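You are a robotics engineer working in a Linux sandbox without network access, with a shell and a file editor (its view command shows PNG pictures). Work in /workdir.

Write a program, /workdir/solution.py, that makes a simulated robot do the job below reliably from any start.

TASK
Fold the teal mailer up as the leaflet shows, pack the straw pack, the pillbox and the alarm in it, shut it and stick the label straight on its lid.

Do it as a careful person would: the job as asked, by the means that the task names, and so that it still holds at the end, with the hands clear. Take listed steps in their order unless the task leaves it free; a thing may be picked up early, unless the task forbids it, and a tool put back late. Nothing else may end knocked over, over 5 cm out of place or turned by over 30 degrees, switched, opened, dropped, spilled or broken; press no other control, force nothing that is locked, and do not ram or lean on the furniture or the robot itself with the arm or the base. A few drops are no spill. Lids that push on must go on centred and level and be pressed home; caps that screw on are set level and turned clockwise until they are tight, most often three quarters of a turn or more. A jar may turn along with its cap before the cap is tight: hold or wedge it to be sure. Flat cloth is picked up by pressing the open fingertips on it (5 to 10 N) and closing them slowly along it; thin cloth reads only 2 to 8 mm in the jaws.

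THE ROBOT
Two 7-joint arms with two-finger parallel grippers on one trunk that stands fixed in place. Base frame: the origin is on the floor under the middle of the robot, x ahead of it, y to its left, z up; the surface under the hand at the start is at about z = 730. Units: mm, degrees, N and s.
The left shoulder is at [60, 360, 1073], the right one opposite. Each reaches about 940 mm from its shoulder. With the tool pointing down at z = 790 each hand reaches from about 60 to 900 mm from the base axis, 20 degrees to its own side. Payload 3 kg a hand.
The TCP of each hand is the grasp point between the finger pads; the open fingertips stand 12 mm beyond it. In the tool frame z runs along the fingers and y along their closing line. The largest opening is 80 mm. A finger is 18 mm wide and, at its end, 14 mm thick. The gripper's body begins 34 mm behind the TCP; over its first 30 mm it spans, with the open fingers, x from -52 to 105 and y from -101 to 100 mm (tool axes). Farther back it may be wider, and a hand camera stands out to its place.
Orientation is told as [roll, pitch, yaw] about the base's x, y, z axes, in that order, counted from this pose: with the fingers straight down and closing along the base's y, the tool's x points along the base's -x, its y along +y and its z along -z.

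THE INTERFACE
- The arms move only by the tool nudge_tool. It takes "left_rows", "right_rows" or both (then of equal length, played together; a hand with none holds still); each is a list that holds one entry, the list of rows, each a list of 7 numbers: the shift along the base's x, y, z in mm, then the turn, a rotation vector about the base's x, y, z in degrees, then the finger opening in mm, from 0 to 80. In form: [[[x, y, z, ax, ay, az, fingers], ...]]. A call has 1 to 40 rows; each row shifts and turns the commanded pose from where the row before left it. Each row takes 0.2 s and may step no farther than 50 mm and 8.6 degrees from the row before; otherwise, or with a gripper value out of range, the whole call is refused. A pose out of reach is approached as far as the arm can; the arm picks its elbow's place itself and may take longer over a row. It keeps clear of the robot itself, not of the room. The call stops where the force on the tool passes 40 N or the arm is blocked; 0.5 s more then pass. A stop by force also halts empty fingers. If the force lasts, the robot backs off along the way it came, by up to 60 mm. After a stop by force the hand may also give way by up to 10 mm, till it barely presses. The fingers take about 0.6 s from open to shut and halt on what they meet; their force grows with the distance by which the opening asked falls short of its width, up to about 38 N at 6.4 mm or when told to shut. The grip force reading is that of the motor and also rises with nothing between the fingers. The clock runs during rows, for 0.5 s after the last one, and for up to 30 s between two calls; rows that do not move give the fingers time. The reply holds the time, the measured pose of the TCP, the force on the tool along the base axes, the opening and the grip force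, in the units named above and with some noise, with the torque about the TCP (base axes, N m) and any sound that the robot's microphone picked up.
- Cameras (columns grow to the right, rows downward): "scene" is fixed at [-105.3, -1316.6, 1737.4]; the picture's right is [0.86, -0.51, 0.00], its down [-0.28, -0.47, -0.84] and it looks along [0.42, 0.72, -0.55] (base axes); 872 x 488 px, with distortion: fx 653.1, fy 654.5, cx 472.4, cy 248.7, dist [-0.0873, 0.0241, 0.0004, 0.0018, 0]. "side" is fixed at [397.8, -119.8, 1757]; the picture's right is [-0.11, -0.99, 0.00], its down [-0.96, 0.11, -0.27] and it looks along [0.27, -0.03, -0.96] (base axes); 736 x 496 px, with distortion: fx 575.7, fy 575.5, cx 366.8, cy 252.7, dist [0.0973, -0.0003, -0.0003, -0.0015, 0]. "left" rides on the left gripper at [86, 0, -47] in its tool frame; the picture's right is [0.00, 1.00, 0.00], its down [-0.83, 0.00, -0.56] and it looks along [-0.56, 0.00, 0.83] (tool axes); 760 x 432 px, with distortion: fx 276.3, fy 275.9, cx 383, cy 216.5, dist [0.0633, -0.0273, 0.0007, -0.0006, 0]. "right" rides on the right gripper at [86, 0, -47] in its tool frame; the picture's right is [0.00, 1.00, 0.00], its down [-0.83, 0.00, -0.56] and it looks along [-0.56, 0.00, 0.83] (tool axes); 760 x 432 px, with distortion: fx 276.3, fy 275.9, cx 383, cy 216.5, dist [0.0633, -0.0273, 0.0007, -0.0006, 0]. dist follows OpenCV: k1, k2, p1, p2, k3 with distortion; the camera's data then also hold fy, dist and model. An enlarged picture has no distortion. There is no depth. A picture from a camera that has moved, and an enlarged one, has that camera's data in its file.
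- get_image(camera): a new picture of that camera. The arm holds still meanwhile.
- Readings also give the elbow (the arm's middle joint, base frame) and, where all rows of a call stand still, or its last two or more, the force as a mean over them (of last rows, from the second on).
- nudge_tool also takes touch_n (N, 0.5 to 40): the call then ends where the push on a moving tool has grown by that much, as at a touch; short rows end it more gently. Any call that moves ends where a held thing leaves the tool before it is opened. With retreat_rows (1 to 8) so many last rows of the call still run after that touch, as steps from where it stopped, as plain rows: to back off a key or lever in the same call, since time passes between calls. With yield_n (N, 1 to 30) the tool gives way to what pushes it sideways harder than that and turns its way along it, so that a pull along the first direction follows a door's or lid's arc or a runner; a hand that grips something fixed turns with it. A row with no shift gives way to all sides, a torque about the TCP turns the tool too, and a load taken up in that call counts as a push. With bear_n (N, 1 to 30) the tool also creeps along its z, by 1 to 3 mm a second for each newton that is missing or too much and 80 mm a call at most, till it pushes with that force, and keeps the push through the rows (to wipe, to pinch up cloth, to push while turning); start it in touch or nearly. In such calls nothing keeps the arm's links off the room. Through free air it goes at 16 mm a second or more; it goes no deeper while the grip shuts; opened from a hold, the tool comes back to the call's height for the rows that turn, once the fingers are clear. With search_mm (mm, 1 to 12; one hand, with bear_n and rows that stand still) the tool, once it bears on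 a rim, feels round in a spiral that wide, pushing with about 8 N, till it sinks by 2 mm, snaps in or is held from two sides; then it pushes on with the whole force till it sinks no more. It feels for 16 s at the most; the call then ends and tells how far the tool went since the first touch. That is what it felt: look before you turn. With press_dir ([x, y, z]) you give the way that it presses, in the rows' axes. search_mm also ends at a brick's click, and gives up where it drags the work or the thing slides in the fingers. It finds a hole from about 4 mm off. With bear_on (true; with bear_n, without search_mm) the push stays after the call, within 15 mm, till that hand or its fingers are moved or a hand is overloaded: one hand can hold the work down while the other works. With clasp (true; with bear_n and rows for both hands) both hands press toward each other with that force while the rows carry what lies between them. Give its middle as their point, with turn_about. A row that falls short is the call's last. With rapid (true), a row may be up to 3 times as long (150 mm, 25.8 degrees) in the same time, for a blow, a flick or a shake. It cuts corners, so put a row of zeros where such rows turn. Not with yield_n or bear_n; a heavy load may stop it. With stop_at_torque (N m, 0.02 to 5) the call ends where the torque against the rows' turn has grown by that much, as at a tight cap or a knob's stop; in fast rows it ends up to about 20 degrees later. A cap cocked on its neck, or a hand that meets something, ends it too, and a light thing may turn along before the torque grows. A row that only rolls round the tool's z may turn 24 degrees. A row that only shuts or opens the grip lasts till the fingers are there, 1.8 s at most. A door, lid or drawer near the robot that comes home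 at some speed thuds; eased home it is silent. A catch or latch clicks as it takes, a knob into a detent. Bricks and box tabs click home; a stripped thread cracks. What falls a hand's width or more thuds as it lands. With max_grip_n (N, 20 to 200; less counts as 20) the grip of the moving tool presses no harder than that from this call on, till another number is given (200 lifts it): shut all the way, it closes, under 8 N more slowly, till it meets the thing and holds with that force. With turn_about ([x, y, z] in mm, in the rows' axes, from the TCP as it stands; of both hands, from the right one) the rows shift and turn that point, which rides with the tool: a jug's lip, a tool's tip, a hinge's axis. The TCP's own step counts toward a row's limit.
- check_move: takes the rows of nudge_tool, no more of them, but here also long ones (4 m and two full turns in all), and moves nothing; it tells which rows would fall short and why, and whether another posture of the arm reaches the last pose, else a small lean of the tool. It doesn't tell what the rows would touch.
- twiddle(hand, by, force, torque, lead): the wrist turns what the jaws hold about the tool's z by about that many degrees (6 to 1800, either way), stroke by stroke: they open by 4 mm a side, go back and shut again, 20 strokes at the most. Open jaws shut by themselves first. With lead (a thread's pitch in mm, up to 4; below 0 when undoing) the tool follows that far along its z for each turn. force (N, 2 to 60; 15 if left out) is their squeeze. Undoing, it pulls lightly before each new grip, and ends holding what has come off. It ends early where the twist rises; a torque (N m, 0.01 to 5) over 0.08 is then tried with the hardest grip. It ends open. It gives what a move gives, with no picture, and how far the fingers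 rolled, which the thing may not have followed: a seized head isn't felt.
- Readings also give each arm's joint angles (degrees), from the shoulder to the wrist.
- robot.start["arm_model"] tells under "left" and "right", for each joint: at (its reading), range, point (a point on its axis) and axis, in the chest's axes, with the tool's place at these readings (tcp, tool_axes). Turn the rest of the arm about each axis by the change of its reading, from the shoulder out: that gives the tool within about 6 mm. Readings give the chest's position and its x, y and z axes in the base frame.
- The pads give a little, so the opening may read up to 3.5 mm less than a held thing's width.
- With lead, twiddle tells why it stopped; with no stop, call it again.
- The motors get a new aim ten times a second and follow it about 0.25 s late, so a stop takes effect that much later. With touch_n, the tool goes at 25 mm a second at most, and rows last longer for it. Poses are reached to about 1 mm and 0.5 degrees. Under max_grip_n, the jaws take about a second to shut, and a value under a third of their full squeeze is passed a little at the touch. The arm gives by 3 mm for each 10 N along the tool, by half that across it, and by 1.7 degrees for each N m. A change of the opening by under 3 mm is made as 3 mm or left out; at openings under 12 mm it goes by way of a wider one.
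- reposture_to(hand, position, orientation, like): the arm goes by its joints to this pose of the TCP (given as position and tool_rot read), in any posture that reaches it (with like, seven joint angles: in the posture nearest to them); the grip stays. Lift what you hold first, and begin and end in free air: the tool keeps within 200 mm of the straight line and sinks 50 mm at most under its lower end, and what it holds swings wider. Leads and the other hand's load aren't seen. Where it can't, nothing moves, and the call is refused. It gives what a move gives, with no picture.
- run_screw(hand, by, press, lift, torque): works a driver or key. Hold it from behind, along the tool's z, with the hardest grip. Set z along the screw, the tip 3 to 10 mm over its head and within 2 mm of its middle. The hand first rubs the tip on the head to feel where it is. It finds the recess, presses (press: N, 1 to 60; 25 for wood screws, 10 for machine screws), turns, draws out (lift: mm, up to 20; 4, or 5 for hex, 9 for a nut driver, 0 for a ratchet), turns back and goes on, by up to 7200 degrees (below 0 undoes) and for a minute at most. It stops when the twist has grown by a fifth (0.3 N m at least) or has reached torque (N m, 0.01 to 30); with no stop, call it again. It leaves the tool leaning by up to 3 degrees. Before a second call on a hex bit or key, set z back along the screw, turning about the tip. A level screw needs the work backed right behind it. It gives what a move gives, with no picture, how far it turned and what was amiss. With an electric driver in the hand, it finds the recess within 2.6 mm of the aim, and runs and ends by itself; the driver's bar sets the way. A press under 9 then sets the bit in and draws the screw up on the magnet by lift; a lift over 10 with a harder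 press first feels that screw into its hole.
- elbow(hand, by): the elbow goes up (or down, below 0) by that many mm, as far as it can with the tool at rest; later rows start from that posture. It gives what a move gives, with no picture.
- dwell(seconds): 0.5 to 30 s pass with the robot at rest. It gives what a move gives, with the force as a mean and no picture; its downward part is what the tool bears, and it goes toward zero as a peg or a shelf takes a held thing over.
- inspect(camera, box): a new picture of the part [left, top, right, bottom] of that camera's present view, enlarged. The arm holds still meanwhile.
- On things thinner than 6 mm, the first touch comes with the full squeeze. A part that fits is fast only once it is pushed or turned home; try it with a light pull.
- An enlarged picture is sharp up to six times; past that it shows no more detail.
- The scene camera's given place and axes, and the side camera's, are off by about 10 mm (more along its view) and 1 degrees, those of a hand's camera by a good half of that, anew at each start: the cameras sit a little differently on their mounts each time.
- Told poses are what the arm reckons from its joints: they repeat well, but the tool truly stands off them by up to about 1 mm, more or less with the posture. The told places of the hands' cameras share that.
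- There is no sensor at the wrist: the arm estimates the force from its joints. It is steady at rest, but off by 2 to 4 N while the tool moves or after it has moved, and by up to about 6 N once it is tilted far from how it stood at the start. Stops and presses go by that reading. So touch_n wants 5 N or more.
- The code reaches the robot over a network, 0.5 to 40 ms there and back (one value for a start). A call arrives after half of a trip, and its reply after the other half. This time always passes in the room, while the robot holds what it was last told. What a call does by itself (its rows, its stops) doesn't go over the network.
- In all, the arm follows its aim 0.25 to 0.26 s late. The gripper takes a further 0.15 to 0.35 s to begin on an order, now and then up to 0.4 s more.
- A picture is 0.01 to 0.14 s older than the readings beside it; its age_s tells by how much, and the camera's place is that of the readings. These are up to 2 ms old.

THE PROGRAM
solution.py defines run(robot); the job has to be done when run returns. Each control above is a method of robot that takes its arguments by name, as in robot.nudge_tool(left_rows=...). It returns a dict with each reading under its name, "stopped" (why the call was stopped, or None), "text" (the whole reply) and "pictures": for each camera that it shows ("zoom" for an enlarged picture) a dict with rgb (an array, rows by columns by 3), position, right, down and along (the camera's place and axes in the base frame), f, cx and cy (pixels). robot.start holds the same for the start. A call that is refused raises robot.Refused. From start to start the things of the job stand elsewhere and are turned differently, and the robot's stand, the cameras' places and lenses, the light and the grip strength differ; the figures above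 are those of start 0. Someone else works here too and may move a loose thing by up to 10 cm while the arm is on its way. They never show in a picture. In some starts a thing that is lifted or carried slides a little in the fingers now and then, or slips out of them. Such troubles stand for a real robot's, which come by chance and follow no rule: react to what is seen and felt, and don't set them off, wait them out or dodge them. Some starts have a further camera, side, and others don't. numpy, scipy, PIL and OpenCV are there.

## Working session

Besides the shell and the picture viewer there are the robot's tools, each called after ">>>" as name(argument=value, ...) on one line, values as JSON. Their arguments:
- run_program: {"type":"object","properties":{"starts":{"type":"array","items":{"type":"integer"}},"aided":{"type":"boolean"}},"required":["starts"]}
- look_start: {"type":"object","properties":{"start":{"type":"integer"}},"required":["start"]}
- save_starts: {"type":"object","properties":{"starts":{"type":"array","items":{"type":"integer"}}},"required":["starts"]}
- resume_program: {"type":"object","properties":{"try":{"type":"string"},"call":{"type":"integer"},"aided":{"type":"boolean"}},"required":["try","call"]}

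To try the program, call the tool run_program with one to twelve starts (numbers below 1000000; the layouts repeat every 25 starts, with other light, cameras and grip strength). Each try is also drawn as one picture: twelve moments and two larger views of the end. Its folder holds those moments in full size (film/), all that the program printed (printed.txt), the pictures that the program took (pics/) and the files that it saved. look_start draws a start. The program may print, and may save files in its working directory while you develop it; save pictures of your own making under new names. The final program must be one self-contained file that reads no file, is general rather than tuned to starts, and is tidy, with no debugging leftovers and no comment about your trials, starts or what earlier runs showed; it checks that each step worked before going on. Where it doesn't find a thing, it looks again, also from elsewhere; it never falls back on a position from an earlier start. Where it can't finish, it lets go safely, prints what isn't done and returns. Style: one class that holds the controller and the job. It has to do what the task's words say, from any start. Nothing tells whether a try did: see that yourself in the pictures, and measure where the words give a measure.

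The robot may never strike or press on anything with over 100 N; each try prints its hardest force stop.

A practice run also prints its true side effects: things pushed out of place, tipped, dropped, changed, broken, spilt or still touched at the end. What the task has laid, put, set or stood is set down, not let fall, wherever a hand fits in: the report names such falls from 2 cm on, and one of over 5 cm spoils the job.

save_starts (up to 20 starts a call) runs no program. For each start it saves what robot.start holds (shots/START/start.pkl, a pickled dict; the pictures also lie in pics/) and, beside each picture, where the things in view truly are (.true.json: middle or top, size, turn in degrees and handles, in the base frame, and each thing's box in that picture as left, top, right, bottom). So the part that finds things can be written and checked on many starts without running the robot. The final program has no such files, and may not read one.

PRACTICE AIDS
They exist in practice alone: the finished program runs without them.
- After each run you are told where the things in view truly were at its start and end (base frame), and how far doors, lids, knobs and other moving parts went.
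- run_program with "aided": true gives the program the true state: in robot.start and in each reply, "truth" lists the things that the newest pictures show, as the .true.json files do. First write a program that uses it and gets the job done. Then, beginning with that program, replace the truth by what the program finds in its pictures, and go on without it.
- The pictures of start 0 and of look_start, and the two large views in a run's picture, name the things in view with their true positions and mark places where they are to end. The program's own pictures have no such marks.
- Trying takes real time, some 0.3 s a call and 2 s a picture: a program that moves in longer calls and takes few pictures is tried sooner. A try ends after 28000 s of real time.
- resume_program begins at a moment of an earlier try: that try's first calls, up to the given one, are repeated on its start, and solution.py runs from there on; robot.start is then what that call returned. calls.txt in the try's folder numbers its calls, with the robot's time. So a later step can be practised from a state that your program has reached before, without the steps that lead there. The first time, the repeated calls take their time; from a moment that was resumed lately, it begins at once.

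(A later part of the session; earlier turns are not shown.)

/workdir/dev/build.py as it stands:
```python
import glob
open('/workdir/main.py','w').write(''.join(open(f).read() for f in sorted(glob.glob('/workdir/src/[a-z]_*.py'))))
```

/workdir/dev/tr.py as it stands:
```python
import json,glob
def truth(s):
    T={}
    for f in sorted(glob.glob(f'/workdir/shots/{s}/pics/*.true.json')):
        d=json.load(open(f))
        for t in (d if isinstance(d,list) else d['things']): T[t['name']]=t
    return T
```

View /tmp/a.png

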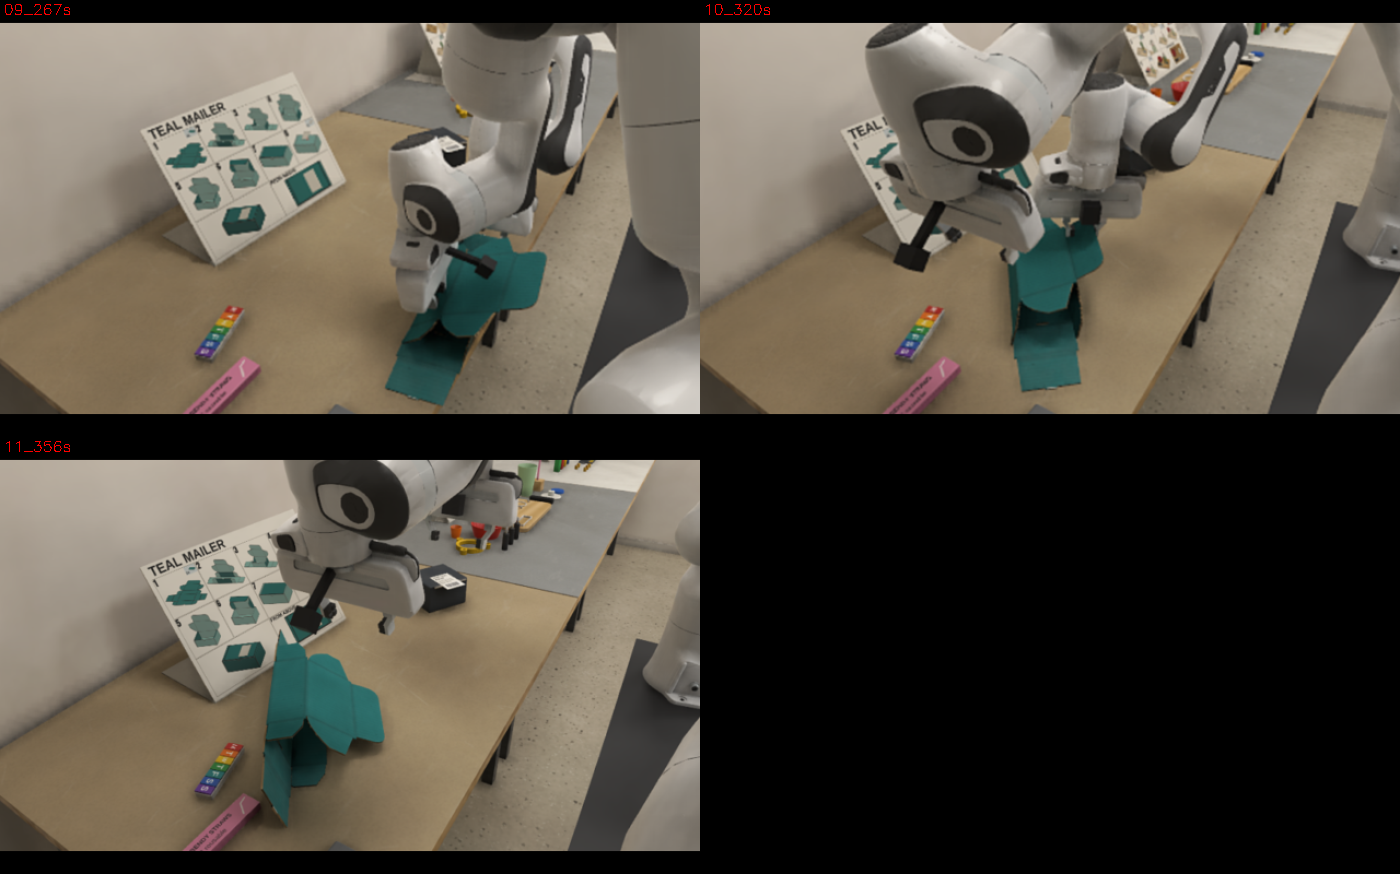

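```bash
cd /workdir; for s in 8 1 5; do echo == $s; cut -c1-200 runs/065_start$s/log.txt | sed -n '/STEP 3/,/STEP 4/p' | grep -v 'bear\|hover\|felt' | sed 's/r F\[[^]]*\]//'; done
```

```text
== 8
STEP 3 raise the back wall call 78 t 154.5
      approach c89 l[  0 285  12] e[ 0 -1  0] F[0 0 0] g70/0  [ 0.6  0.7 -0.1] rfe -8 lfe -8  
      touch c92 l[ -1 280   0] e[-1  4  1] F[ 0 12  0] g70/0  [0.4 0.8 0. ] rfe -8 lfe -8  
      bow c94 l[ -1 292  18] e[0 0 1] F[0 0 0] g70/0  [-0.  -0.1 -0.1] rfe -8 lfe -8 l 7  
      wedge c95 l[ -1 272   8] e[-1  2  2] F[0 6 1] g70/0  [-0.  -0.1 -0.1] l 8 rfe -8 lfe -8  
      hook c96 l[ -1 256  53] e[-1  2  2] F[-2  5  1] g70/0  [-0.  -0.1 -0.1] bw 4 l 20 rfe -8 lfe -8  
      lift c97 l[ -1 161 165] e[-1 -1  1] F[0 0 0] g70/0  [-0.  -0.1 -0.1] tf 5 bw 34 l 34 rfe -8 lfe -8  
      leave c98 l[  0 294 139] e[ 0 -1  1] F[-1  1 -2] g70/0  [-0.2  0.   0. ] bw 9 rfe -8 lfe -8  
      approach c110 l[-36 244  79] e[-1  3  3] F[-1  4  1] g30/0  [ 0.8 -1.7  0.5] tf 2 rfe -8 l 21 bw 12  
      lift c111 l[-35  55 193] e[0 2 1] F[-1  1  0] g30/0  [ 0.8 -1.7  0.5] tf 4 rfe -8 l 32 bw 68  
      over c112 l[-35 -43 154] e[0 1 1] F[1 0 1] g30/0  [ 0.9 -1.3  0.4] tf 3 l 32 rfe -8  
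      down c113 l[-34   0  78] e[1 1 1] F[0 0 2] g30/0  [ 0.8 -1.5  0.5] bw 116 rfe -8  
      bend c114 l[-34  20  31] e[1 7 8] F[-5  9 17] g30/0  [ 0.7 -2.5  1. ] bw 141 rbe -6 l 15 lbe -6 rfe -8  
      leave c116 l[-35  97 201] e[0 1 1] F[0 0 0] g30/0  [ 0.7 -2.5  1.1] tf 1 rbe -8 rfe -8 l 16 bw 88  
   look c122 t276 [512.2   0.3 -50.8] err [-0.3  0.  -0.1] share 0.84 fw 80/81 *bw 88/88 *l 14/16 *tf 2/1 rfe 0/-8 rbe 0/-8 lfe 0/-8 lbe 0/-8 cpu 1
STEP 4 loosen the right side call 122 t 276.0
== 1
STEP 3 raise the back wall call 53 t 115.7
      STOP call 59 stopped in row 2 (right hand): the force on the tool passed its limit at 40 N (the readings are from after the stop); the commande
      approach c61 l[  0 286  13] e[0 0 1] F[0 0 0] g69/0  [0.6 1.2 0.2] rfe -6 lfe -6  
      touch c64 l[  0 276   0] e[0 0 0] F[1 1 0] g69/0  [ 0.5 -3.4  0. ] rfe -6 lfe -6  
      bow c66 l[ -1 292  18] e[-1  0  1] F[0 1 0] g69/0  [ 0.6 -2.9 -0.1] rfe -6 lfe -6  
      wedge c67 l[  0 270   8] e[0 0 2] F[0 1 0] g69/0  [ 0.6 -2.9 -0.1] rfe -6 lfe -6  
      hook c68 l[  0 253  52] e[ 0 -1  2] F[1 1 0] g69/0  [ 0.7 -2.7  0.1] rfe -6 lfe -6  
      lift c69 l[  0 161 166] e[0 0 1] F[ 0  1 -1] g69/0  [ 0.6 -2.3  0. ] rfe -6 lfe -6  
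      leave c70 l[  0 295 140] e[0 0 2] F[0 1 0] g69/0  [ 0.6 -2.3  0. ] rfe -6 lfe -6  
      approach c82 l[-35 241  78] e[0 0 2] F[ 0  1 -1] g30/0  [ 1.2 -1.6  0.2] rfe -6 tf -0 l 0 bw 0  
      lift c83 l[-35  53 193] e[0 0 1] F[ 1  1 -2] g30/0  [ 1.  -1.3 -0. ] rfe -6 bw -0 lfe -6  
      over c84 l[-35 -45 154] e[ 0 -1  1] F[ 0  1 -1] g30/0  [ 1.1 -1.4  0. ] rfe -6 lfe -6 bw -0  
      down c85 l[-35  -1  77] e[0 0 0] F[ 1  1 -1] g30/0  [ 1.1 -1.4  0. ] rfe -6 lfe -6 bw -0  
      bend c86 l[-34  14  24] e[0 0 1] F[ 0  2 -1] g30/0  [ 1.1 -1.4  0. ] bw -0 rfe -6 lfe -6  
      leave c88 l[-34  96 200] e[ 0 -1  0] F[0 0 0] g30/0  [ 1.2 -0.9 -0.3] rfe -6 bw -0 l 0  
   look c94 t231 [466.   5. -60.] err [ 1.   0.1 -0.2] share 0.93 fw 84/85 *bw -1/-0 *l 0/-0 *tf 1/-0 rfe 0/-6 lfe 0/-6 cpu 1
      approach c102 l[ -1 287  12] e[-1  1  0] F[1 1 0] g70/0  [ 0.8  1.3 -0. ] rfe -6 lfe -6  
      touch c105 l[ -2 281  -1] e[-2  5  0] F[1 8 1] g70/0  [ 0.8  1.3 -0. ] rfe -6 lfe -6  
      bow c107 l[ -1 293  17] e[-1  1  0] F[0 1 0] g70/0  [0.2 0.8 0.3] tf 10 rfe -6 lfe -6  
      wedge c108 l[ -2 276   9] e[-2  6  3] F[ 1 12  1] g70/0  [0.2 0.8 0.3] tf 17 rfe -6 lfe -6  
      hook c109 l[ -1 257  52] e[-1  3  2] F[-2  7  0] g70/0  [0.2 0.8 0.3] tf 37 l 10 rfe -6 lfe -6  
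      lift c110 l[ -1 162 164] e[-1  0  0] F[0 3 0] g70/0  [0.2 0.8 0.3] tf 27 bw 40 l 20 rfe -6 lfe -6  
      leave c111 l[ -1 295 139] e[-1 -1  0] F[0 1 0] g70/0  [-0.   0.9  0.2] bw 14 tf 18 rfe -6 lfe -6  
      approach c123 l[-36 243  79] e[-1  2  2] F[1 4 0] g30/0  [0.7 0.6 1.1] tf 27 rfe -6 l 10 bw 14  
      lift c124 l[-36  53 192] e[-1  0  1] F[ 2  3 -1] g30/0  [0.2 0.6 0.5] tf 23 rfe -6 l 18 bw 76  
      over c125 l[-36 -44 156] e[-1  0  2] F[0 1 2] g30/1  [0.3 1.  0.5] tf 25 l 18 rfe -6  
      down c126 l[-36  -1  78] e[-1  0  1] F[1 2 1] g30/0  [0.5 1.  0.8] l 12 bw 123 rfe -6  
      bend c127 l[-35  20  31] e[0 6 9] F[-6  9 17] g30/0  [ 0.3 -0.2  1.1] bw 142 l 7 rbe -7 lbe -7 rfe -6  
      leave c129 l[-36  97 201] e[-1  0  1] F[ 0  1 -1] g30/0  [ 0.7 -0.5  1. ] rfe -6 rbe -11 l 8 bw 88  
   look c135 t348 [465.1   5.1 -58.9] err [ 1.3  0.6 -0.4] share 0.83 fw 82/82 *bw 86/88 *l 11/8 *tf 17/18 rfe 0/-6 rbe 0/-11 lfe 0/-6 lbe 0/-11 cpu 1
STEP 4 loosen the right side call 135 t 348.4
== 5
STEP 3 raise the back wall call 70 t 151.7
      approach c78 l[  0 286  13] e[ 0 -1  1] F[-1  1 -1] g70/0  [ 0.5  1.6 -0.3]   
      touch c81 l[ -1 280   3] e[-1  4  4] F[-2 12  0] g70/0  [ 0.3  1.7 -0.2]   
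      bow c83 l[  0 290  20] e[ 0 -2  3] F[ 0 -1  0] g70/0  [-0.3  0.9 -0.1] tf 11  
      wedge c84 l[ -2 276  14] e[-2  6  8] F[-2 15  3] g70/0  [-0.6 -0.1 -0.1] tf 17  
      STOP call 85 stopped in row 12 (right hand): the force on the tool passed its limit at 40 N (the readings are from after the stop); the command
   INTERRUPTED stopped in row 12 (right hand): the force on the tool passed its limit at 40 N (the readings are fro ['action:1850', 'crease:1825', 'follow_path:1817', 'strokes:1050', 'work:1046', 'mov
      at c85 l[  0 255  43] e[0 0 0] F[-1 -2  0] g70/0  [-0.7  0.5  0.1] tf 18  
   look c91 t205 [457.7  66.5 -69.9] err [ 0.4  1.3 -0. ] share 0.69 fw 84/84 *bw -3/-0 *l 6/0 *tf 11/18 cpu 1
      approach c100 l[  0 286  14] e[ 0 -1  2] F[-1  0  0] g70/0  [-0.1  1.9 -0.4] tf 18 l 0  
      touch c103 l[  0 278   4] e[0 2 4] F[0 6 0] g70/0  [-0.1  1.9 -0.4] tf 21 l -0  
      bow c105 l[ -1 291  20] e[-1 -1  3] F[-1 -1  0] g70/0  [-0.2  2.3 -0.1] tf 20 l 0  
      wedge c106 l[ -1 270  10] e[-1  0  4] F[-1  4  0] g70/0  [-0.2  2.3 -0.1] tf 26 l -0  
      hook c107 l[ -2 253  54] e[-2 -1  4] F[-2  1 -1] g70/0  [-0.2  2.3 -0.1] tf 34 bw 6  
      lift c108 l[ -1 160 167] e[-1 -2  3] F[-1  0 -2] g70/0  [-0.1  2.5 -0. ] tf 30 bw 45 l 14  
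      leave c109 l[ -1 293 141] e[-1 -2  3] F[-1 -1 -1] g70/0  [-0.1  2.5 -0. ] bw 17 tf 20  
      approach c121 l[-35 241  77] e[0 0 0] F[-2  1 -1] g30/0  [-0.9  1.3  0.2] tf 24 l 3  
      lift c122 l[-35  54 192] e[0 1 0] F[-2  0  1] g30/0  [-0.9  1.3  0.2] tf 25 l 10 bw 82  
      over c123 l[-34 -44 154] e[1 0 0] F[-2  1  1] g30/0  [-0.5  1.9 -0.2] tf 24 l 8  
      down c124 l[-35   0  77] e[0 1 0] F[0 0 0] g30/0  [-0.6  2.2  0.2] l 5 bw 126 tf 19  
      bend c125 l[-34  21  32] e[1 7 9] F[-6  8 21] g30/0  [-0.8  0.5  0.8] bw 142 l 0 rbe -8 lbe -8  
      leave c127 l[-34  98 199] e[1 1 0] F[-2  0 -1] g30/0  [-0.8  0.4  0.7] tf 19 rbe -14 l 2 bw 89  
   look c133 t321 [456.3  67.8 -68.9] err [ 1.4  1.3 -0.1] share 0.64 fw 82/83 *bw 85/89 *l 7/2 *tf 16/19 rbe 0/-14 lbe 0/-14 cpu 1
STEP 4 loosen the right side call 133 t 321.4
```

```bash
cd /workdir; cut -c1-215 runs/065_start5/log.txt | sed -n '/STEP 4/,$p' | grep -v 'hover\|felt' 
```

```text
STEP 4 loosen the right side call 133 t 321.4
      pinch c137 r[ 40 -57  37] e[ 0  0 -1] F[0 1 1] g3/29 [ 0.6 -1.6  0.2] l 1 rbe -14  
   look c144 t341 [537.5  80.6 -89.4] err [ 0.6  1.5 -0.6] share 0.85 fw 83/83 bw 86/87 l 3/1 tf 19/19 rbe 0/-14 lbe 0/-14 cpu 0
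      posture left [ 15   0  -6 131  16  48 -92] -> [ -2   0  11 131  16  47 -92] miss 17
      bear c151 l F[-5 -6 21] [ 0.1  2.  -0.3] bw 76 lbe -14 rbe -14  
      approach c153 l F[-5 -7 21] r[240   0  12] e[0 0 0] F[0 0 2] g50/0 [ 0.1  2.  -0.3] bw 76 lbe -14 rbe -14  
      touch c156 l F[-4 -5 20] r[233   0   0] e[4 0 1] F[11 -2  3] g50/0 [ 0.3  2.  -0.3] bw 76 lbe -14  
      bow c158 l F[-4 -3 20] r[248   0  20] e[0 0 0] F[0 0 1] g50/0 [ 0.1  2.3 -0.1] bw 76 riw 6 rwt 12 lbe -14 rbe -14  
      leave c159 l F[-4 -4 20] r[254   0 100] e[1 0 0] F[-1  0  1] g50/0 [ 0.1  2.3 -0.1] bw 76 riw 6 lbe -14 rbe -14  
   look c165 t385 [538.2  80.8 -89.4] err [ 0.8  1.8 -0.6] share 0.60 fw 83/82 bw 74/76 l 12/0 tf 29/50 rbe 0/-14 *rwt 3/12 *riw 18/6 lbe 0/-14 cpu 1
STEP 5 loosen the left side call 165 t 384.8
      bear c172 r F[ 4 -1 19] [ 0.   1.6 -0.1] rbe -14 l 0 lbe -14 rwt 12  
      approach c174 l[-239    0   12] e[0 0 0] F[0 0 0] g50/0 r F[ 4 -1 21] [-0.2  1.6 -0.2] rbe -14 l 0 lbe -14  
      touch c177 l[-233   -1    0] e[-4 -1  1] F[-8 -1  0] g50/0 r F[ 3  0 19] [-0.2  2.1 -0.2] rbe -14 l 0  
      bow c179 l[-248    0   21] e[0 0 1] F[ 1 -3  0] g50/0 r F[ 4 -1 20] [ 0.3  2.3 -0.3] liw 5 lwt 12 rbe -14 l 0 lbe -14  
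      leave c180 l[-254   -1  101] e[-1 -1  1] F[ 0 -1 -1] g50/0 r F[ 4  0 19] [ 0.1  2.3 -0.3] liw 5 rbe -14 l 0 lbe -14  
   look c186 t428 [538.7  81.6 -89.3] err [ 0.7  1.3 -0.7] share 0.68 fw 83/82 bw 72/76 l 8/0 tf 43/50 rbe 0/-14 rwt 4/12 riw 17/6 lbe 0/-14 *lwt 9/12 *liw 11/5 cpu 1
STEP 6 fold in the right back ear call 186 t 428.0
      posture left [  7   0   2 131  16  48 -92] -> [-44   1  53 131  15  48 -92] miss 51
      bear c195 l F[-1 -7 21] [ 1.1  1.6 -0.2] liw 5 lbe -14 l 0  
      approach c197 l F[-1 -7 21] r[109  31  31] e[1 0 1] F[5 2 2] g80/0 [ 1.2  1.8 -0.4] rbe -10 liw 5 rwt 13 lbe -14 riw 6  
      bend c198 l F[-1 -6 20] r[36 32 36] e[-1 -1  0] F[ 1 -2  1] g34/0 [ 0.6  0.6 -0.7] rbe 151 liw 5 lbe -14 l -0  
      leave c200 l F[-1 -5 20] r[96  1 94] e[0 0 0] F[3 1 1] g34/0 [ 0.7  1.3 -0.7] liw 5 lbe -14 rbe 90 rwt 12  
   look c206 t478 [538.   82.8 -89.8] err [ 1.8  2.  -0.2] share 0.81 fw 83/82 bw 71/72 l 2/-0 tf 50/50 *rbe 109/90 rwt 3/12 riw 15/5 lbe 0/-14 lwt 9/12 liw 10/5 cpu 1
STEP 7 fold in the right front ear call 206 t 478.4
      bear c213 l F[ 0 -7 20] [ 1.9  1.5 -0.4] liw 5 lbe -14  
      approach c215 l F[ 0 -7 20] r[101 -84  27] e[ 0 -1  0] F[0 0 1] g0/23 [ 1.8  1.8 -0.2] liw 5 lbe -14 rwt 12 rbe 90  
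      bend c216 l F[ 1 -6 19] r[ 72 -31  29] e[0 0 0] F[1 3 0] g0/23 [1.7 2.5 0.1] rfe 157 liw 5 rbe 90 lbe -14 fw 76 rwt 12  
      leave c218 l F[ 1 -4 18] r[117 -26 101] e[ 0 -1  0] F[0 0 0] g0/24 [ 1.8  3.  -0.2] liw 5 lbe -14 rfe 93 rbe 90 rwt 12  
   look c224 t524 [538.8  82.6 -89.6] err [ 1.6  2.1 -0.4] share 0.80 fw 76/76 bw 71/72 l 1/-0 tf 51/50 *rfe 92/93 rbe 108/90 rwt 4/12 riw 15/5 lbe 0/-14 lwt 9/12 liw 10/5 cpu 1
STEP 8 fold in the left back ear call 224 t 524.3
      bear c232 r F[ 3 -4 21] [ 1.5  1.7 -0.2] rwt 12 riw 5 rbe 90  
      approach c234 l[-107   29   30] e[ 0 -1  0] F[-1  0 -1] g80/0 r F[ 2 -3 18] [ 1.1  1.6 -0.1] rwt 12 lbe -10 riw 5 rbe 90 liw 5  
      bend c235 l[-36  33  36] e[0 0 0] F[ 0 -2  0] g34/0 r F[ 3 -2 20] [1.1 1.6 0. ] rwt 12 lbe 149 riw 5 rbe 90  
      leave c237 l[-96   0  94] e[ 0 -1  0] F[0 0 0] g34/0 r F[ 2 -1 20] [ 1.1  1.6 -0.1] rwt 12 riw 5 rbe 90 lbe 88  
   look c243 t570 [538.8  82.8 -89.5] err [ 0.8  1.2 -0.5] share 0.88 fw 76/76 bw 72/72 l -0/-0 tf 51/50 rfe 92/93 rbe 107/90 rwt 5/12 riw 15/5 *lbe 89/88 lwt 8/12 liw 10/5 cpu 1
STEP 9 fold in the left front ear call 243 t 570.5
      bear c249 r F[ 3 -2 19] [ 1.4  1.6 -0.1] rwt 12 riw 5 rbe 90  
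      approach c251 l[-101  -84   28] e[0 0 1] F[ 0 -2  0] g0/23 r F[ 2 -2 20] [ 1.1  1.7 -0.3] rwt 12 riw 5 rbe 90  
      bend c252 l[-72 -31  30] e[0 0 2] F[-2 -2  0] g0/23 r F[ 1  0 18] [ 0.9  2.7 -0.8] lfe 154 rwt 12 riw 5 rbe 90  
      leave c254 l[-117  -24  102] e[0 0 1] F[ 0 -2 -2] g0/24 r F[ 1  1 20] [ 0.8  2.2 -0.5] rwt 12 riw 5 rbe 90 lfe 91  
   look c260 t615 [539.3  83.  -89.7] err [ 1.   1.7 -0.3] share 0.89 fw 76/76 bw 72/72 l -0/-0 tf 51/50 rfe 93/93 rbe 106/90 rwt 5/12 riw 14/5 *lfe 95/91 lbe 87/88 lwt 8/12 liw 11/5 cpu 1
STEP 10 roll the right side over call 260 t 614.7
      bear c268 l F[-4 -4 17] [ 1.7  1.3 -0.5] liw 5  
      approach c270 l F[-2 -6 18] r[248 -16  26] e[-1 -1  0] F[0 1 2] g0/16 [ 1.6  1.9 -0.3] riw 5 liw 5 rwt 12  
      wedge c271 l F[-2 -6 19] r[228 -15   6] e[1 0 0] F[6 2 2] g0/16 [ 1.5  1.7 -0.3] riw 6 rwt 12 liw 5 rbe 90  
      lift c272 l F[-3 -7 18] r[155 -22  92] e[-1  0  0] F[1 0 2] g0/16 [-1.   7.2  1.8] rwt 25 liw 5 row 48 rbe 90  
      over c273 l F[-3 -8 20] r[ 91 -20  55] e[0 0 2] F[ 1 -1  5] g80/0 [-1.   8.2  1.8] rfe 111 rwt 61 row 96 riw 25 liw 5 rbe 114 fw 70  
      down c275 r[ 82 -22  29] e[0 0 0] F[0 0 2] g42/1 [7.6 8.2 2.4] rfe 100 riw 80 row 93 rwt 59 rbe 102 fw 69 lfe 90  
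      feel c276 r[ 89 -22  25] e[0 0 0] F[1 1 4] g15/23 [ 2.6 13.1  0.1] riw 116 row 90 rwt 55 rbe 89 fw 69 lfe 90  
      bear c277 r[ 89 -22  25] e[0 0 0] F[ 8 -6 29] g14/21 [ 1.6 13.3  0.4] riw 118 row 90 rwt 54 rbe 90 fw 69 lfe 90  
      bear c279 r[ 88 -21  25] e[0 0 0] F[ 5 -5 29] g24/6 [ 5.6 14.1  0.2] riw 116 row 90 rwt 45 rbe 91 fw 69 lfe 90  
      feel c280 r[ 89 -21  24] e[ 0  1 -1] F[ 2 -1 24] g21/29 [ 4.6 14.1  0.2] riw 113 row 90 rwt 51 rbe 89 fw 68 lfe 90  
      bear c281 r[ 89 -21  24] e[0 0 0] F[ 4 -2 29] g21/28 [ 3.9 15.3 -0.2] riw 114 row 90 rwt 51 rbe 89 fw 68 lfe 90  
      bear c283 r[ 88 -20  24] e[0 0 0] F[ 5 -5 28] g24/6 [ 4.9 15.3 -0.2] riw 109 row 90 rwt 53 rbe 90 fw 68 lfe 90  
      feel c284 r[ 89 -20  24] e[ 0  2 -2] F[ 2  0 25] g20/28 [ 2.9 15.3 -0.2] riw 111 row 89 rwt 56 rbe 89 fw 68 lfe 90  
      bear c285 r[ 90 -20  24] e[0 0 0] F[ 5 -2 30] g20/27 [ 3.  16.1 -0.5] riw 112 row 90 rwt 55 rbe 89 fw 68 bw 76 lfe 90  
      bear c287 r[ 88 -20  23] e[0 0 0] F[ 5 -7 30] g24/5 [ 4.9 15.1  0.7] riw 106 row 90 rwt 55 rbe 92 fw 68 bw 77 lfe 90  
      feel c288 r[ 91 -20  23] e[ 2  2 -2] F[ 4  2 22] g18/25 [ 3.  17.1 -0.5] riw 110 row 89 rwt 60 rbe 89 fw 68 bw 77 lfe 90  
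      bear c289 r[ 91 -20  23] e[0 0 0] F[ 5  2 29] g17/22 [ 2.6 17.3 -0.8] riw 112 row 90 rwt 60 rbe 89 fw 67 bw 78  
      bear c291 r[ 90 -19  23] e[0 0 0] F[ 4 -3 30] g24/5 [ 7.3 17.3 -0.2] riw 102 row 90 rwt 60 rbe 91 fw 67 bw 78 lfe 90  
      leave c293 r[192 -41 118] e[  2  -1 -12] F[0 1 1] g36/0 [-3.6 13.4 -1.5] rwt 36 riw 70 rfe 87 row 54 rbe 87 fw 68 lfe 90  
   look c297 t706 [551.1  88.1 -91. ] err [1. 2. 0.] share 0.67 fw 69/68 bw 77/78 l 1/-0 tf 51/50 rfe 92/87 rbe 105/87 *row 54/54 *rwt 98/36 *riw 92/70 lfe 93/90 lbe 87/87 lwt 8/12 liw 10/5 cpu 1
      bear c304 l F[ 0 -1 17] [ 1.5  1.5 -0.5] liw 4  
      approach c306 l F[ 1  0 18] r[248 -15  27] e[-1 -1  0] F[1 0 0] g0/21 [ 1.5  1.5 -0.5] liw 4 rwt 36 riw 70  
      wedge c307 l F[ 1  0 18] r[226 -15   7] e[ 0 -1  1] F[1 1 1] g0/22 [ 1.5  1.5 -0.5] liw 4 rwt 36 riw 70 rfe 87 rbe 87  
      lift c308 l F[ 1  0 18] r[156 -21  93] e[0 1 1] F[0 1 1] g0/21 [ 1.5  1.5 -0.5] rwt 36 riw 70 liw 4 rfe 87 rbe 87  
      over c309 l F[ 1  0 19] r[ 91 -20  55] e[0 0 1] F[ 1 -1  1] g80/0 [ 1.6  1.1 -0.8] riw 70 rfe 87 rwt 36 rbe 87 liw 4  
      STOP call 311 stopped in row 10 (right hand): the held thing left the tool; the commanded pose is now the measured one
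      down c312 r[ 82 -22  29] e[0 0 0] F[0 1 2] g45/5 [-31.9   0.4  -3.4] row 45 rfe 81 rwt 24 rbe 90  
      feel c313 r[ 88 -21  27] e[-1  1  2] F[-1  1  5] g38/29 [-26.3  -1.1  -0.5] row 47 rfe 74 riw 142 rwt -28 rbe 90  
      bear c314 r[ 86 -21  25] e[0 0 0] F[ 4 -3 28] g37/28 [-27.   -1.2  -0.3] row 46 rfe 76 riw 140 rwt -25 rbe 90  
      bear c316 r[ 85 -20  25] e[0 0 0] F[ 7 -4 28] g37/27 [-28.  -0.   0.] row 47 rfe 77 riw 142 rwt -28 rbe 90  
      feel c317 r[ 86 -20  25] e[-4  2  0] F[-4  4 23] g37/27 [-27.3  -1.    0.6] row 47 rfe 78 riw 141 rwt -26 rbe 90  
      bear c318 r[ 86 -20  25] e[0 0 0] F[-2  2 28] g37/27 [-27.3  -1.    0.6] row 47 rfe 78 riw 141 rwt -26 rbe 90  
      bear c320 r[ 86 -20  25] e[0 0 0] F[-1  2 30] g37/28 [-27.3  -1.    0.6] row 47 rfe 78 riw 141 rwt -26 rbe 90  
      feel c321 r[ 86 -21  25] e[-3  1  0] F[-8  4 28] g37/27 [-26.3  -1.1   0.3] row 48 rfe 78 riw 141 rwt -26 rbe 90  
      bear c322 r[ 86 -21  25] e[0 0 0] F[-6  3 32] g37/27 [-26.  -1.   0.] row 48 rfe 78 riw 141 rwt -26 rbe 90  
      bear c324 r[ 87 -21  26] e[0 0 0] F[-4  2 30] g37/27 [-26.  -1.   0.] row 48 rfe 79 riw 141 rwt -26 rbe 90  
      feel c325 r[ 88 -22  25] e[-1  0  0] F[-9  1 31] g37/27 [-24.3  -2.1   0.3] row 48 rfe 79 riw 141 rwt -26 rbe 90  
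      bear c326 r[ 89 -22  26] e[0 0 0] F[-7  2 30] g37/27 [-23.3  -2.2   0.5] row 49 rfe 80 riw 141 rwt -26 rbe 90  
      bear c328 r[ 89 -22  26] e[0 0 0] F[-6  0 30] g37/27 [-23.   -2.2   0.5] row 49 rfe 80 riw 141 rwt -26 rbe 90  
      leave c330 r[198 -44 115] e[  7  -4 -15] F[0 1 0] g38/6 [ 94.5 -82.7  30.5] row 29 riw 127 rfe 62 rwt -8 rbe 90  
   look c340 t795 [551.1  88.1 -91. ] err [ 72.  -30.2  43.9] share 0.07 fw 69/71 bw 77/84 l 1/-0 tf 51/49 rfe 92/74 rbe 105/90 *row 90/29 *rwt 90/-4 *riw 90/84 lfe 93/90 lbe 87/87 lwt 8/12 liw 10/4 cpu 4
FAILED roll the right side over RuntimeError('the mailer does not look as it should')
END call 340 t 794.6 real 1172
```

```bash
cd /workdir; grep -h felt runs/065_start*/log.txt | sed 's/np.float64//g' | tr -s ' ' | tr '\n' ';'; echo; cut -c1-200 runs/065_start1/log.txt | sed -n '/STEP 4/,$p' | grep -v 'hover\|felt\|approach\|leave\|bow\|touch' | sed 's/[lr] F\[[^]]*\]//; s/ rfe -6//; s/ lfe -6//; s/ [rl]be -11//g' | head -64; cat dev/dry.py | head -80
```

```text
 felt {'left': (-0.8), 'right': (0.5)} [1.5, 7.7]; felt {'left': (-0.8)} [1.0]; felt {'left': (-0.8)} [3.4]; felt {'right': (0.1)} [6.9]; felt {'left': (-0.1)} [8.4]; felt {'left': (0.3), 'right': (0.1)} [7.4, 6.9]; felt {'left': (0.2)} [3.9]; felt {'left': (0.3)} [2.0]; felt {'right': (0.2)} [7.7]; felt {'left': (0.3)} [5.7]; felt {'left': (-0.0), 'right': (-0.0)} [4.4, 9.4]; felt {'left': (0.2)} [6.8]; felt {'left': (0.4), 'right': (-0.5)} [6.6, 5.4]; felt {'left': (0.3)} [5.5]; felt {'right': (-0.2)} [3.5];
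STEP 4 loosen the right side call 135 t 348.4
      pinch c140 l[-40 -57  38] e[0 0 0] F[0 0 0] g3/22 [ 0.7 -0.7  0.4]  
   look c147 t369 [539.3 -59.5 -90. ] err [ 0.5  0.7 -0. ] share 0.60 fw 83/83 bw 84/85 l 10/8 tf 16/18 rfe 0/-6 rbe 0/-11 lfe 0/-6 lbe 0/-11 cpu 0
      bear c154  [ 1.2  1.  -0. ] bw 75  
   look c168 t412 [540.8 -59.2 -89.9] err [ 0.8  0.2 -0.1] share 0.50 fw 83/83 bw 73/75 l 24/6 tf 12/62 rfe 0/-7 rbe 0/-11 *rwt 6/8 *riw 11/8 lfe 0/-6 lbe 0/-11 cpu 1
STEP 5 loosen the left side call 168 t 412.3
      bear c175  [ 0.6  2.  -0.1] l 7 rfe -7  
   look c189 t457 [542.7 -59.5 -90. ] err [ 0.5  0.3 -0. ] share 0.54 fw 83/82 bw 70/74 l 30/7 tf 7/64 rfe 0/-6 rbe 0/-11 rwt 6/8 riw 11/8 lfe 0/-6 lbe 0/-11 *lwt 8/11 *liw 8/4 cpu 1
STEP 6 fold in the right back ear call 189 t 457.0
      bear c199  [0.6 0.7 0.1] bw 74 l 7  
      bend c202  r[37 33 36] e[1 0 0] F[ 1 -2 -1] g34/1 [ 0.5 -0.2 -0.3] rbe 151 l 6  
   look c210 t508 [542.  -58.8 -90.4] err [ 1.2 -0.   0.4] share 0.54 fw 83/82 bw 67/71 l 29/6 tf 12/64 rfe 0/-6 *rbe 97/90 rwt 6/8 riw 11/8 lfe 0/-6 lbe 0/-11 lwt 8/10 liw 7/4 cpu 1
STEP 7 fold in the right front ear call 210 t 508.0
      bear c218  [1.3 0.6 0.2] l 6  
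      bend c221  r[ 72 -29  29] e[0 1 0] F[1 1 3] g0/17 [1.2 2.2 0.4] rfe 155 rbe 90 fw 78  
   look c229 t558 [543.1 -58.3 -90.2] err [1.7 0.9 0.2] share 0.57 fw 78/78 bw 67/71 l 27/6 tf 15/64 *rfe 89/92 rbe 94/90 rwt 6/8 riw 11/8 lfe 0/-6 lbe 0/-11 lwt 8/10 liw 6/4 cpu 1
STEP 8 fold in the left back ear call 229 t 558.2
      bear c236  [ 1.6  0.3 -0. ] rbe 90 bw 71 l 6  
      bend c239 l[-37  33  36] e[-1 -1  0] F[-1 -2  1] g34/0  [1.4 0.2 0.2] lbe 149 rbe 90 l 6  
   look c247 t603 [543.2 -59.3 -90. ] err [0.7 0.8 0. ] share 0.63 fw 78/78 bw 69/71 l 23/6 tf 18/64 rfe 90/92 rbe 94/90 rwt 5/8 riw 10/7 lfe 0/-6 *lbe 94/88 lwt 8/10 liw 6/4 cpu 1
STEP 9 fold in the left front ear call 247 t 603.1
      bear c253  [0.6 0.4 0.2] rbe 90 l 6  
      bend c256 l[-72 -31  30] e[0 0 2] F[-1  1  0] g0/15  [ 0.1  1.3 -0.3] lfe 155 rbe 90 lbe 88  
   look c264 t648 [544.1 -59.5 -90.2] err [0.5 0.9 0.2] share 0.65 fw 79/79 bw 69/71 l 22/6 tf 18/64 rfe 91/92 rbe 94/90 rwt 5/8 riw 10/7 *lfe 92/92 lbe 93/88 lwt 9/10 liw 6/4 cpu 1
STEP 10 roll the right side over call 264 t 648.5
      bear c272  [0.6 0.4 0. ] lbe 88 tf 64  
      wedge c275  r[230 -14   6] e[3 1 0] F[9 0 3] g0/17 [ 0.6  1.4 -0.1] lbe 88  
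      lift c276  r[155 -22  92] e[ 0 -1  0] F[ 3 -1  1] g0/17 [-1.   2.4  0.5] rwt 16 row 51 lbe 88  
      over c277  r[ 89 -21  54] e[-1 -1  1] F[2 0 4] g80/0 [-0.7  2.7  0.7] rwt 64 rfe 114 row 95 riw 22 rbe 108  
      down c279 r[ 82 -22  30] e[0 0 1] F[ 1 -1  2] g42/1 [7.7 3.3 1.2] rfe 98 riw 77 row 92 rwt 62 rbe 99 l 6  
      feel c280 r[ 89 -22  26] e[0 0 1] F[-1  1  2] g16/14 [1.7 4.4 0.4] riw 112 row 90 rwt 57 rbe 89 l 6  
      bear c281 r[ 87 -21  23] e[0 0 0] F[ 4 -1 29] g18/22 [1.4 4.4 0.4] riw 113 row 90 rwt 54 rbe 89 l 6  
      bear c283 r[ 87 -21  23] e[0 0 0] F[ 3 -2 26] g24/4 [3.  5.3 0.6] riw 104 row 90 rwt 57 l 6  
      feel c284 r[ 90 -21  22] e[ 0  1 -3] F[ 1 -2 23] g20/20 [2.4 6.3 0. ] riw 109 row 89 rwt 58 rbe 89 l 6  
      bear c285 r[ 90 -20  22] e[0 0 0] F[ 2 -4 28] g19/19 [ 2.   7.3 -0.5] riw 110 row 90 rwt 58 rbe 89 l 6  
      bear c287 r[ 88 -20  22] e[0 0 0] F[ 3 -6 29] g24/4 [4.4 6.5 0.4] riw 102 row 90 rwt 60 l 6  
      feel c288 r[ 91 -21  22] e[ 1  1 -3] F[ 5  0 20] g18/22 [ 1.4  8.4 -0.8] riw 109 row 89 rwt 61 rbe 89 l 6  
      bear c289 r[ 90 -20  22] e[0 0 0] F[ 6 -1 28] g18/20 [ 1.4  9.3 -1.1] riw 110 row 90 rwt 60 rbe 89 l 6  
      bear c291 r[ 89 -19  22] e[0 0 0] F[ 3 -4 27] g24/5 [ 6.   9.7 -1.3] riw 100 row 89 rwt 62 l 6  
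      feel c292 r[ 90 -20  22] e[ 1  2 -3] F[ 5 -1 21] g19/18 [ 2.   9.4 -1.4] riw 107 row 89 rwt 63 rbe 89 l 6  
      bear c293 r[ 90 -20  22] e[0 0 0] F[ 5 -3 29] g18/17 [ 1.7 10.2 -1.7] riw 108 row 90 rwt 62 rbe 89 l 6  
      bear c295 r[ 90 -19  22] e[0 0 0] F[ 6 -5 28] g20/16 [3.4 9.3 0. ] riw 102 row 89 rwt 66 rbe 89 l 6  
   look c301 t742 [505.4 -79.3 -86.5] err [-0.3 -0.3 -0.5] share 0.58 fw 79/79 bw 70/67 l 17/6 tf 22/64 rfe 90/87 rbe 93/85 *row 84/52 *rwt 110/37 *riw 90/67 lfe 94/91 lbe 94/88 lwt 8/10 liw 5/4 cpu 1
      pinch c309 l[-40 -58  38] e[ 0 -1  0] F[0 0 2] g3/22 [-0.3 -1.4  0. ] lbe 88 riw 67 l 6 rbe 85  
   look c316 t766 [538.1 -59.4 -90. ] err [ 0.6 -0.1  0. ] share 0.71 fw 83/83 bw 72/72 l 6/6 tf 42/64 rfe 91/87 rbe 93/85 row 85/52 rwt 109/37 riw 88/67 lfe 94/91 lbe 92/88 lwt 9/9 liw 5/4 cpu 1
      posture right [  9   1   2 131  16  47 -89] -> [-42   2  53 131  14  47 -88] miss 23
      bear c326  [ 0.7  0.5 -0.1] lbe 88 riw 67  
      wedge c329  r[226 -16   6] e[ 0 -1  0] F[0 1 1] g0/17 [1.1 0.9 0. ] rwt 37 lbe 88 row 52 riw 67 rbe 85  
      lift c330  r[157 -22  92] e[ 1 -1  0] F[ 1 -2  0] g0/17 [1.1 0.9 0. ] rwt 37 riw 67 row 52 rbe 85 lbe 88  
      over c331  r[ 91 -20  54] e[1 0 0] F[0 1 1] g80/0 [1.3 0.8 0.1] riw 67 rwt 37 row 54 rbe 85  
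      STOP call 333 stopped in row 10 (right hand): the held thing left the tool; the commanded pose is now the measured one
      down c334 r[ 82 -22  29] e[0 0 0] F[0 0 3] g46/5 [-31.8   4.4  -2.7] rfe 81 row 46 rwt 24  
      feel c335 r[ 90 -22  26] e[0 0 1] F[0 0 3] g39/20 [-25.5   2.4  -0.1] rfe 78 row 51 riw 127 rwt -12  
      bear c336 r[ 85 -21  23] e[0 0 0] F[-2  0 26] g38/18 [-25.5   2.5   0.2] rfe 78 row 50 riw 121 rwt -5  
      bear c338 r[ 83 -20  23] e[0 0 0] F[ 2 -6 29] g37/20 [-25.8   3.2   0.1] rfe 83 row 50 riw 127 rwt -11  
      feel c339 r[ 87 -21  23] e[-2  1 -2] F[-6  1 20] g37/19 [-21.5   2.5   0.2] row 51 riw 128 rwt -12  
      bear c340 r[ 88 -21  23] e[0 0 0] F[-2 -1 29] g36/19 [-21.5   2.5   0.2] rfe 86 row 51 riw 128 rwt -11  
      bear c342 r[ 85 -20  23] e[0 0 0] F[ 3 -7 29] g36/19 [-22.5   4.4  -0.1] row 52 riw 128 rwt -12 rbe 98  
      feel c343 r[ 88 -21  22] e[-2  1 -3] F[-5 -1 19] g36/18 [-19.8   3.2   0.1] row 52 riw 128 rwt -12 rbe 98  
      bear c344 r[ 88 -20  22] e[0 0 0] F[-2 -2 31] g36/19 [-19.8   2.4   0.5] row 51 riw 128 rwt -11 rbe 98  
      bear c346 r[ 86 -19  22] e[0 0 0] F[ 4 -5 29] g36/18 [-20.8   3.4   0.5] row 53 riw 129 rwt -12 rbe 103  
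      feel c347 r[ 87 -20  22] e[-2  2 -3] F[-5  2 16] g36/18 [-20.1   3.5   0.2] row 52 riw 129 rwt -12 rbe 102  
      bear c348 r[ 87 -20  22] e[0 0 0] F[-2 -2 28] g36/18 [-20.1   3.5   0.2] row 51 riw 128 rwt -11 rbe 102  
      bear c350 r[ 86 -19  21] e[0 0 0] F[ 3 -6 28] g36/18 [-20.8   5.2   0.1] row 52 riw 129 rwt -12 rbe 105  
"""kinematic dry run: python dry.py layouts..."""
import sys,pickle,time,numpy as np; sys.path.insert(0,'/workdir'); sys.path.insert(0,'/workdir/dev')
if __name__=='__main__' and len(sys.argv)>1 and sys.argv[1]=='b': exec(open('/workdir/dev/build.py').read()); sys.argv.pop(1)
from main import *; import main
from tr import truth
np.set_printoptions(precision=0,suppress=True,linewidth=200)
# edge,left,leaflet
ENV={0:(428,436,(928,-96,-100)),1:(382,586,(920,96,-93)),2:(428,486,(960,-56,-101)),3:(334,584,(848,96,-98)),4:(334,434,(788,-264,-86)),5:(384,638,(860,8,-92)),
6:(284,560,(745,-10,-72)),7:(334,500,(830,-140,-95)),8:(432,560,(900,60,-83)),9:(334,560,(830,20,-102)),10:(432,586,(944,-8,-86)),11:(432,560,(950,100,-88)),12:(384,534,(892,-72,-86)),
13:(334,600,(810,50,-95)),14:(430,486,(920,36,-87)),15:(384,480,(890,-30,-72)),16:(284,634,(788,104,-108)),17:(284,430,(790,-60,-82)),18:(384,480,(895,-90,-90)),19:(334,480,(840,-220,-97)),
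20:(334,634,(868,144,-78)),21:(334,560,(860,-40,-100)),22:(430,434,(928,-56,-96)),23:(284,560,(770,-20,-85)),24:(384,400,(885,-140,-86))}
class Refused(Exception): pass
class Kin:
    Refused=Refused
    def __init__(s,n):
        s.start=pickle.load(open(f'/workdir/shots/{n}/start.pkl','rb')); s.arms={h:arm_model(s.start,h) for h in HANDS}; s.q={h:np.array(s.start[h+'_joint angles'],float) for h in HANDS}
        s.g={h:80. for h in HANDS}; s.t=0; s.cmd={h:s.pose(h)[:2] for h in HANDS}; s.worst={}; s.job=None; s.width=0
    def pose(s,h):
        _,_,t,r=forward(s.arms[h],s.q[h][None]); return t[0],r[0],s.g[h]
    def reply(s):
        r={'stopped':None,'text':'click','t':s.t}
        for h in HANDS:
            t,R,g=s.pose(h); r[h+'_position']=t; r[h+'_tool_rot']=Rotation.from_matrix(R@TOOL_DOWN).as_euler('xyz',degrees=True); r[h+'_gripper_width']=max(g,s.width if h=='left' else 0); r[h+'_joint angles']=s.q[h]; r[h+'_grasp_force']=0
        return r
    def low(s,k,v): s.worst[k]=min(s.worst.get(k,1e9),v)
    def check(s):
        j=s.job; P={h:s.pose(h) for h in HANDS}; B={h:arm_balls(s.arms[h],s.q[h]) for h in HANDS}
        s.low('arms',arm_gap(B['left'],B['right']))
        t,R,_=P['right']; pts=np.vstack([lo+(hi-lo)*GRID for lo,hi in HAND_BOXES[:4]])@R.T+t; s.low('hands',box_gap(HAND_BOXES[:4],[P['left']],pts))
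        M=mailer_points(j.place,j.fold)
        for h in HANDS:
            s.low('room '+h[0],joint_room(s.arms[h],s.q[h])); s.low('reach '+h[0],-overreach(s.arms[h],[P[h]]))
            s.low('fix '+h[0],min(box_gap(HAND_BOXES,[P[h]],j.fixtures),(cdist(B[h][:8],j.fixtures).min(1)-BALL_RADII[:8]).min()))
            s.low('link '+h[0],min((cdist(B[h][:8],M).min(1)-BALL_RADII[:8]).min(),(B[h][:8,2]-TABLE-BALL_RADII[:8]).min()))
            I=[j.item_points(n) for n in j.loose_items() if n!=j.target]
            if I: s.low('item '+h[0],box_gap(HAND_BOXES,[P[h]],np.vstack(I)))
    def nudge_tool(s,left_rows=None,right_rows=None,**k):
        rows={h:r[0] for h,r in(('left',left_rows),('right',right_rows)) if r}; n=len(next(iter(rows.values()))); assert 1<=n<=40,n
        for i in range(n):
            for h in rows:
                r=np.array(rows[h][i]); assert np.linalg.norm(r[:3])<=50 and np.linalg.norm(r[3:6])<=8.6 and 0<=r[6]<=80,r
                t,R=s.cmd[h]; t=t+r[:3]; R=turn(r[3:6])@R; s.cmd[h]=(t,R); s.g[h]=r[6]
                q=follow(s.arms[h],s.q[h][None],[(t,R,0)])[-1]; s.q[h]=step_toward(s.arms[h],q,t,R)[0]
            s.t+=.2
            if i%2==0 or i==n-1: s.check()
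        s.t+=.5; return s.reply()
    def dwell(s,seconds): s.t+=seconds; return s.reply()
    def reposture_to(s,hand,position,orientation,like):
        s.q[hand]=np.array(like); s.cmd[hand]=s.pose(hand)[:2]; s.t+=3; s.low('posture',0); s.check(); return s.reply()
GRID=np.indices((3,5,3)).reshape(3,-1).T/[2,4,2]
LIM={'arms':25,'hands':5,'room':5,'reach':-6,'fix':12,'link':15,'item':4,'posture':-1}
class Dry(MailerJob):
    target=None
    def survey(s):
        T=truth(s.n); P=lambda n:np.array([*T[n]['centre'][:2],T[n]['yaw']],float); s.place=P('teal mailer'); s.things={n:P(n) for n in THINGS}
        s.edge,s.left_edge,s.leaflet=ENV[s.n]; s.fixtures=np.vstack([leaflet_points(s.leaflet),block_points(feeder_of(s.things['label']),FEEDER)])
        s.overview(430); m=placed(s.place,(0,78))
        for over in (pose((130,0,TRAVEL),tool(0),0),pose((160,-30,TRAVEL),tool(45,10,-135),0)): s.move({h:posed((min(m[0],680),m[1],-90),[over],k) for k,h in SIDES.items()})
    def picture(s,h): return None
    def look(s,expected=()):
        s.fold.update(expected); s.bent.update(expected); s.rest(); s.target=None
    def find_thing(s,n,v,about=None): return s.things[n]
    def find_held(s,*a): return np.zeros(3)
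    def holds(s,w): return True
    def touch_table(s,*h): s.felt={k:0 for k in HANDS}
    def pick_up(s,n):
        s.target=n; r=super().pick_up(n)
        if r[2]>0: s.notes.append('grip %s %d'%(n[:5],r[2]))
        return r
    def set_down(s,n,p,*a): s.notes.append('park %s %s'%(n[:5],p)); super().set_down(n,p,*a)
    def push_blank(s,g): super().push_blank(g); s.notes.append('push %s'%s.place)
    def packed(s,n): s.stack+=16; del s.things[n]; return True
    def label_place(s): return np.zeros(3)
    def attempt(s,action,*a):
        def act():
            try: action()
            except RuntimeError as e: s.notes.append('ERR '+str(e)); raise
        super().attempt(act,*a)
def dry(n,last=99):
    k=Kin(n); j=Dry(k); j.n=n; k.job=j; j.notes=[]; t0=time.time(); out=[]
```

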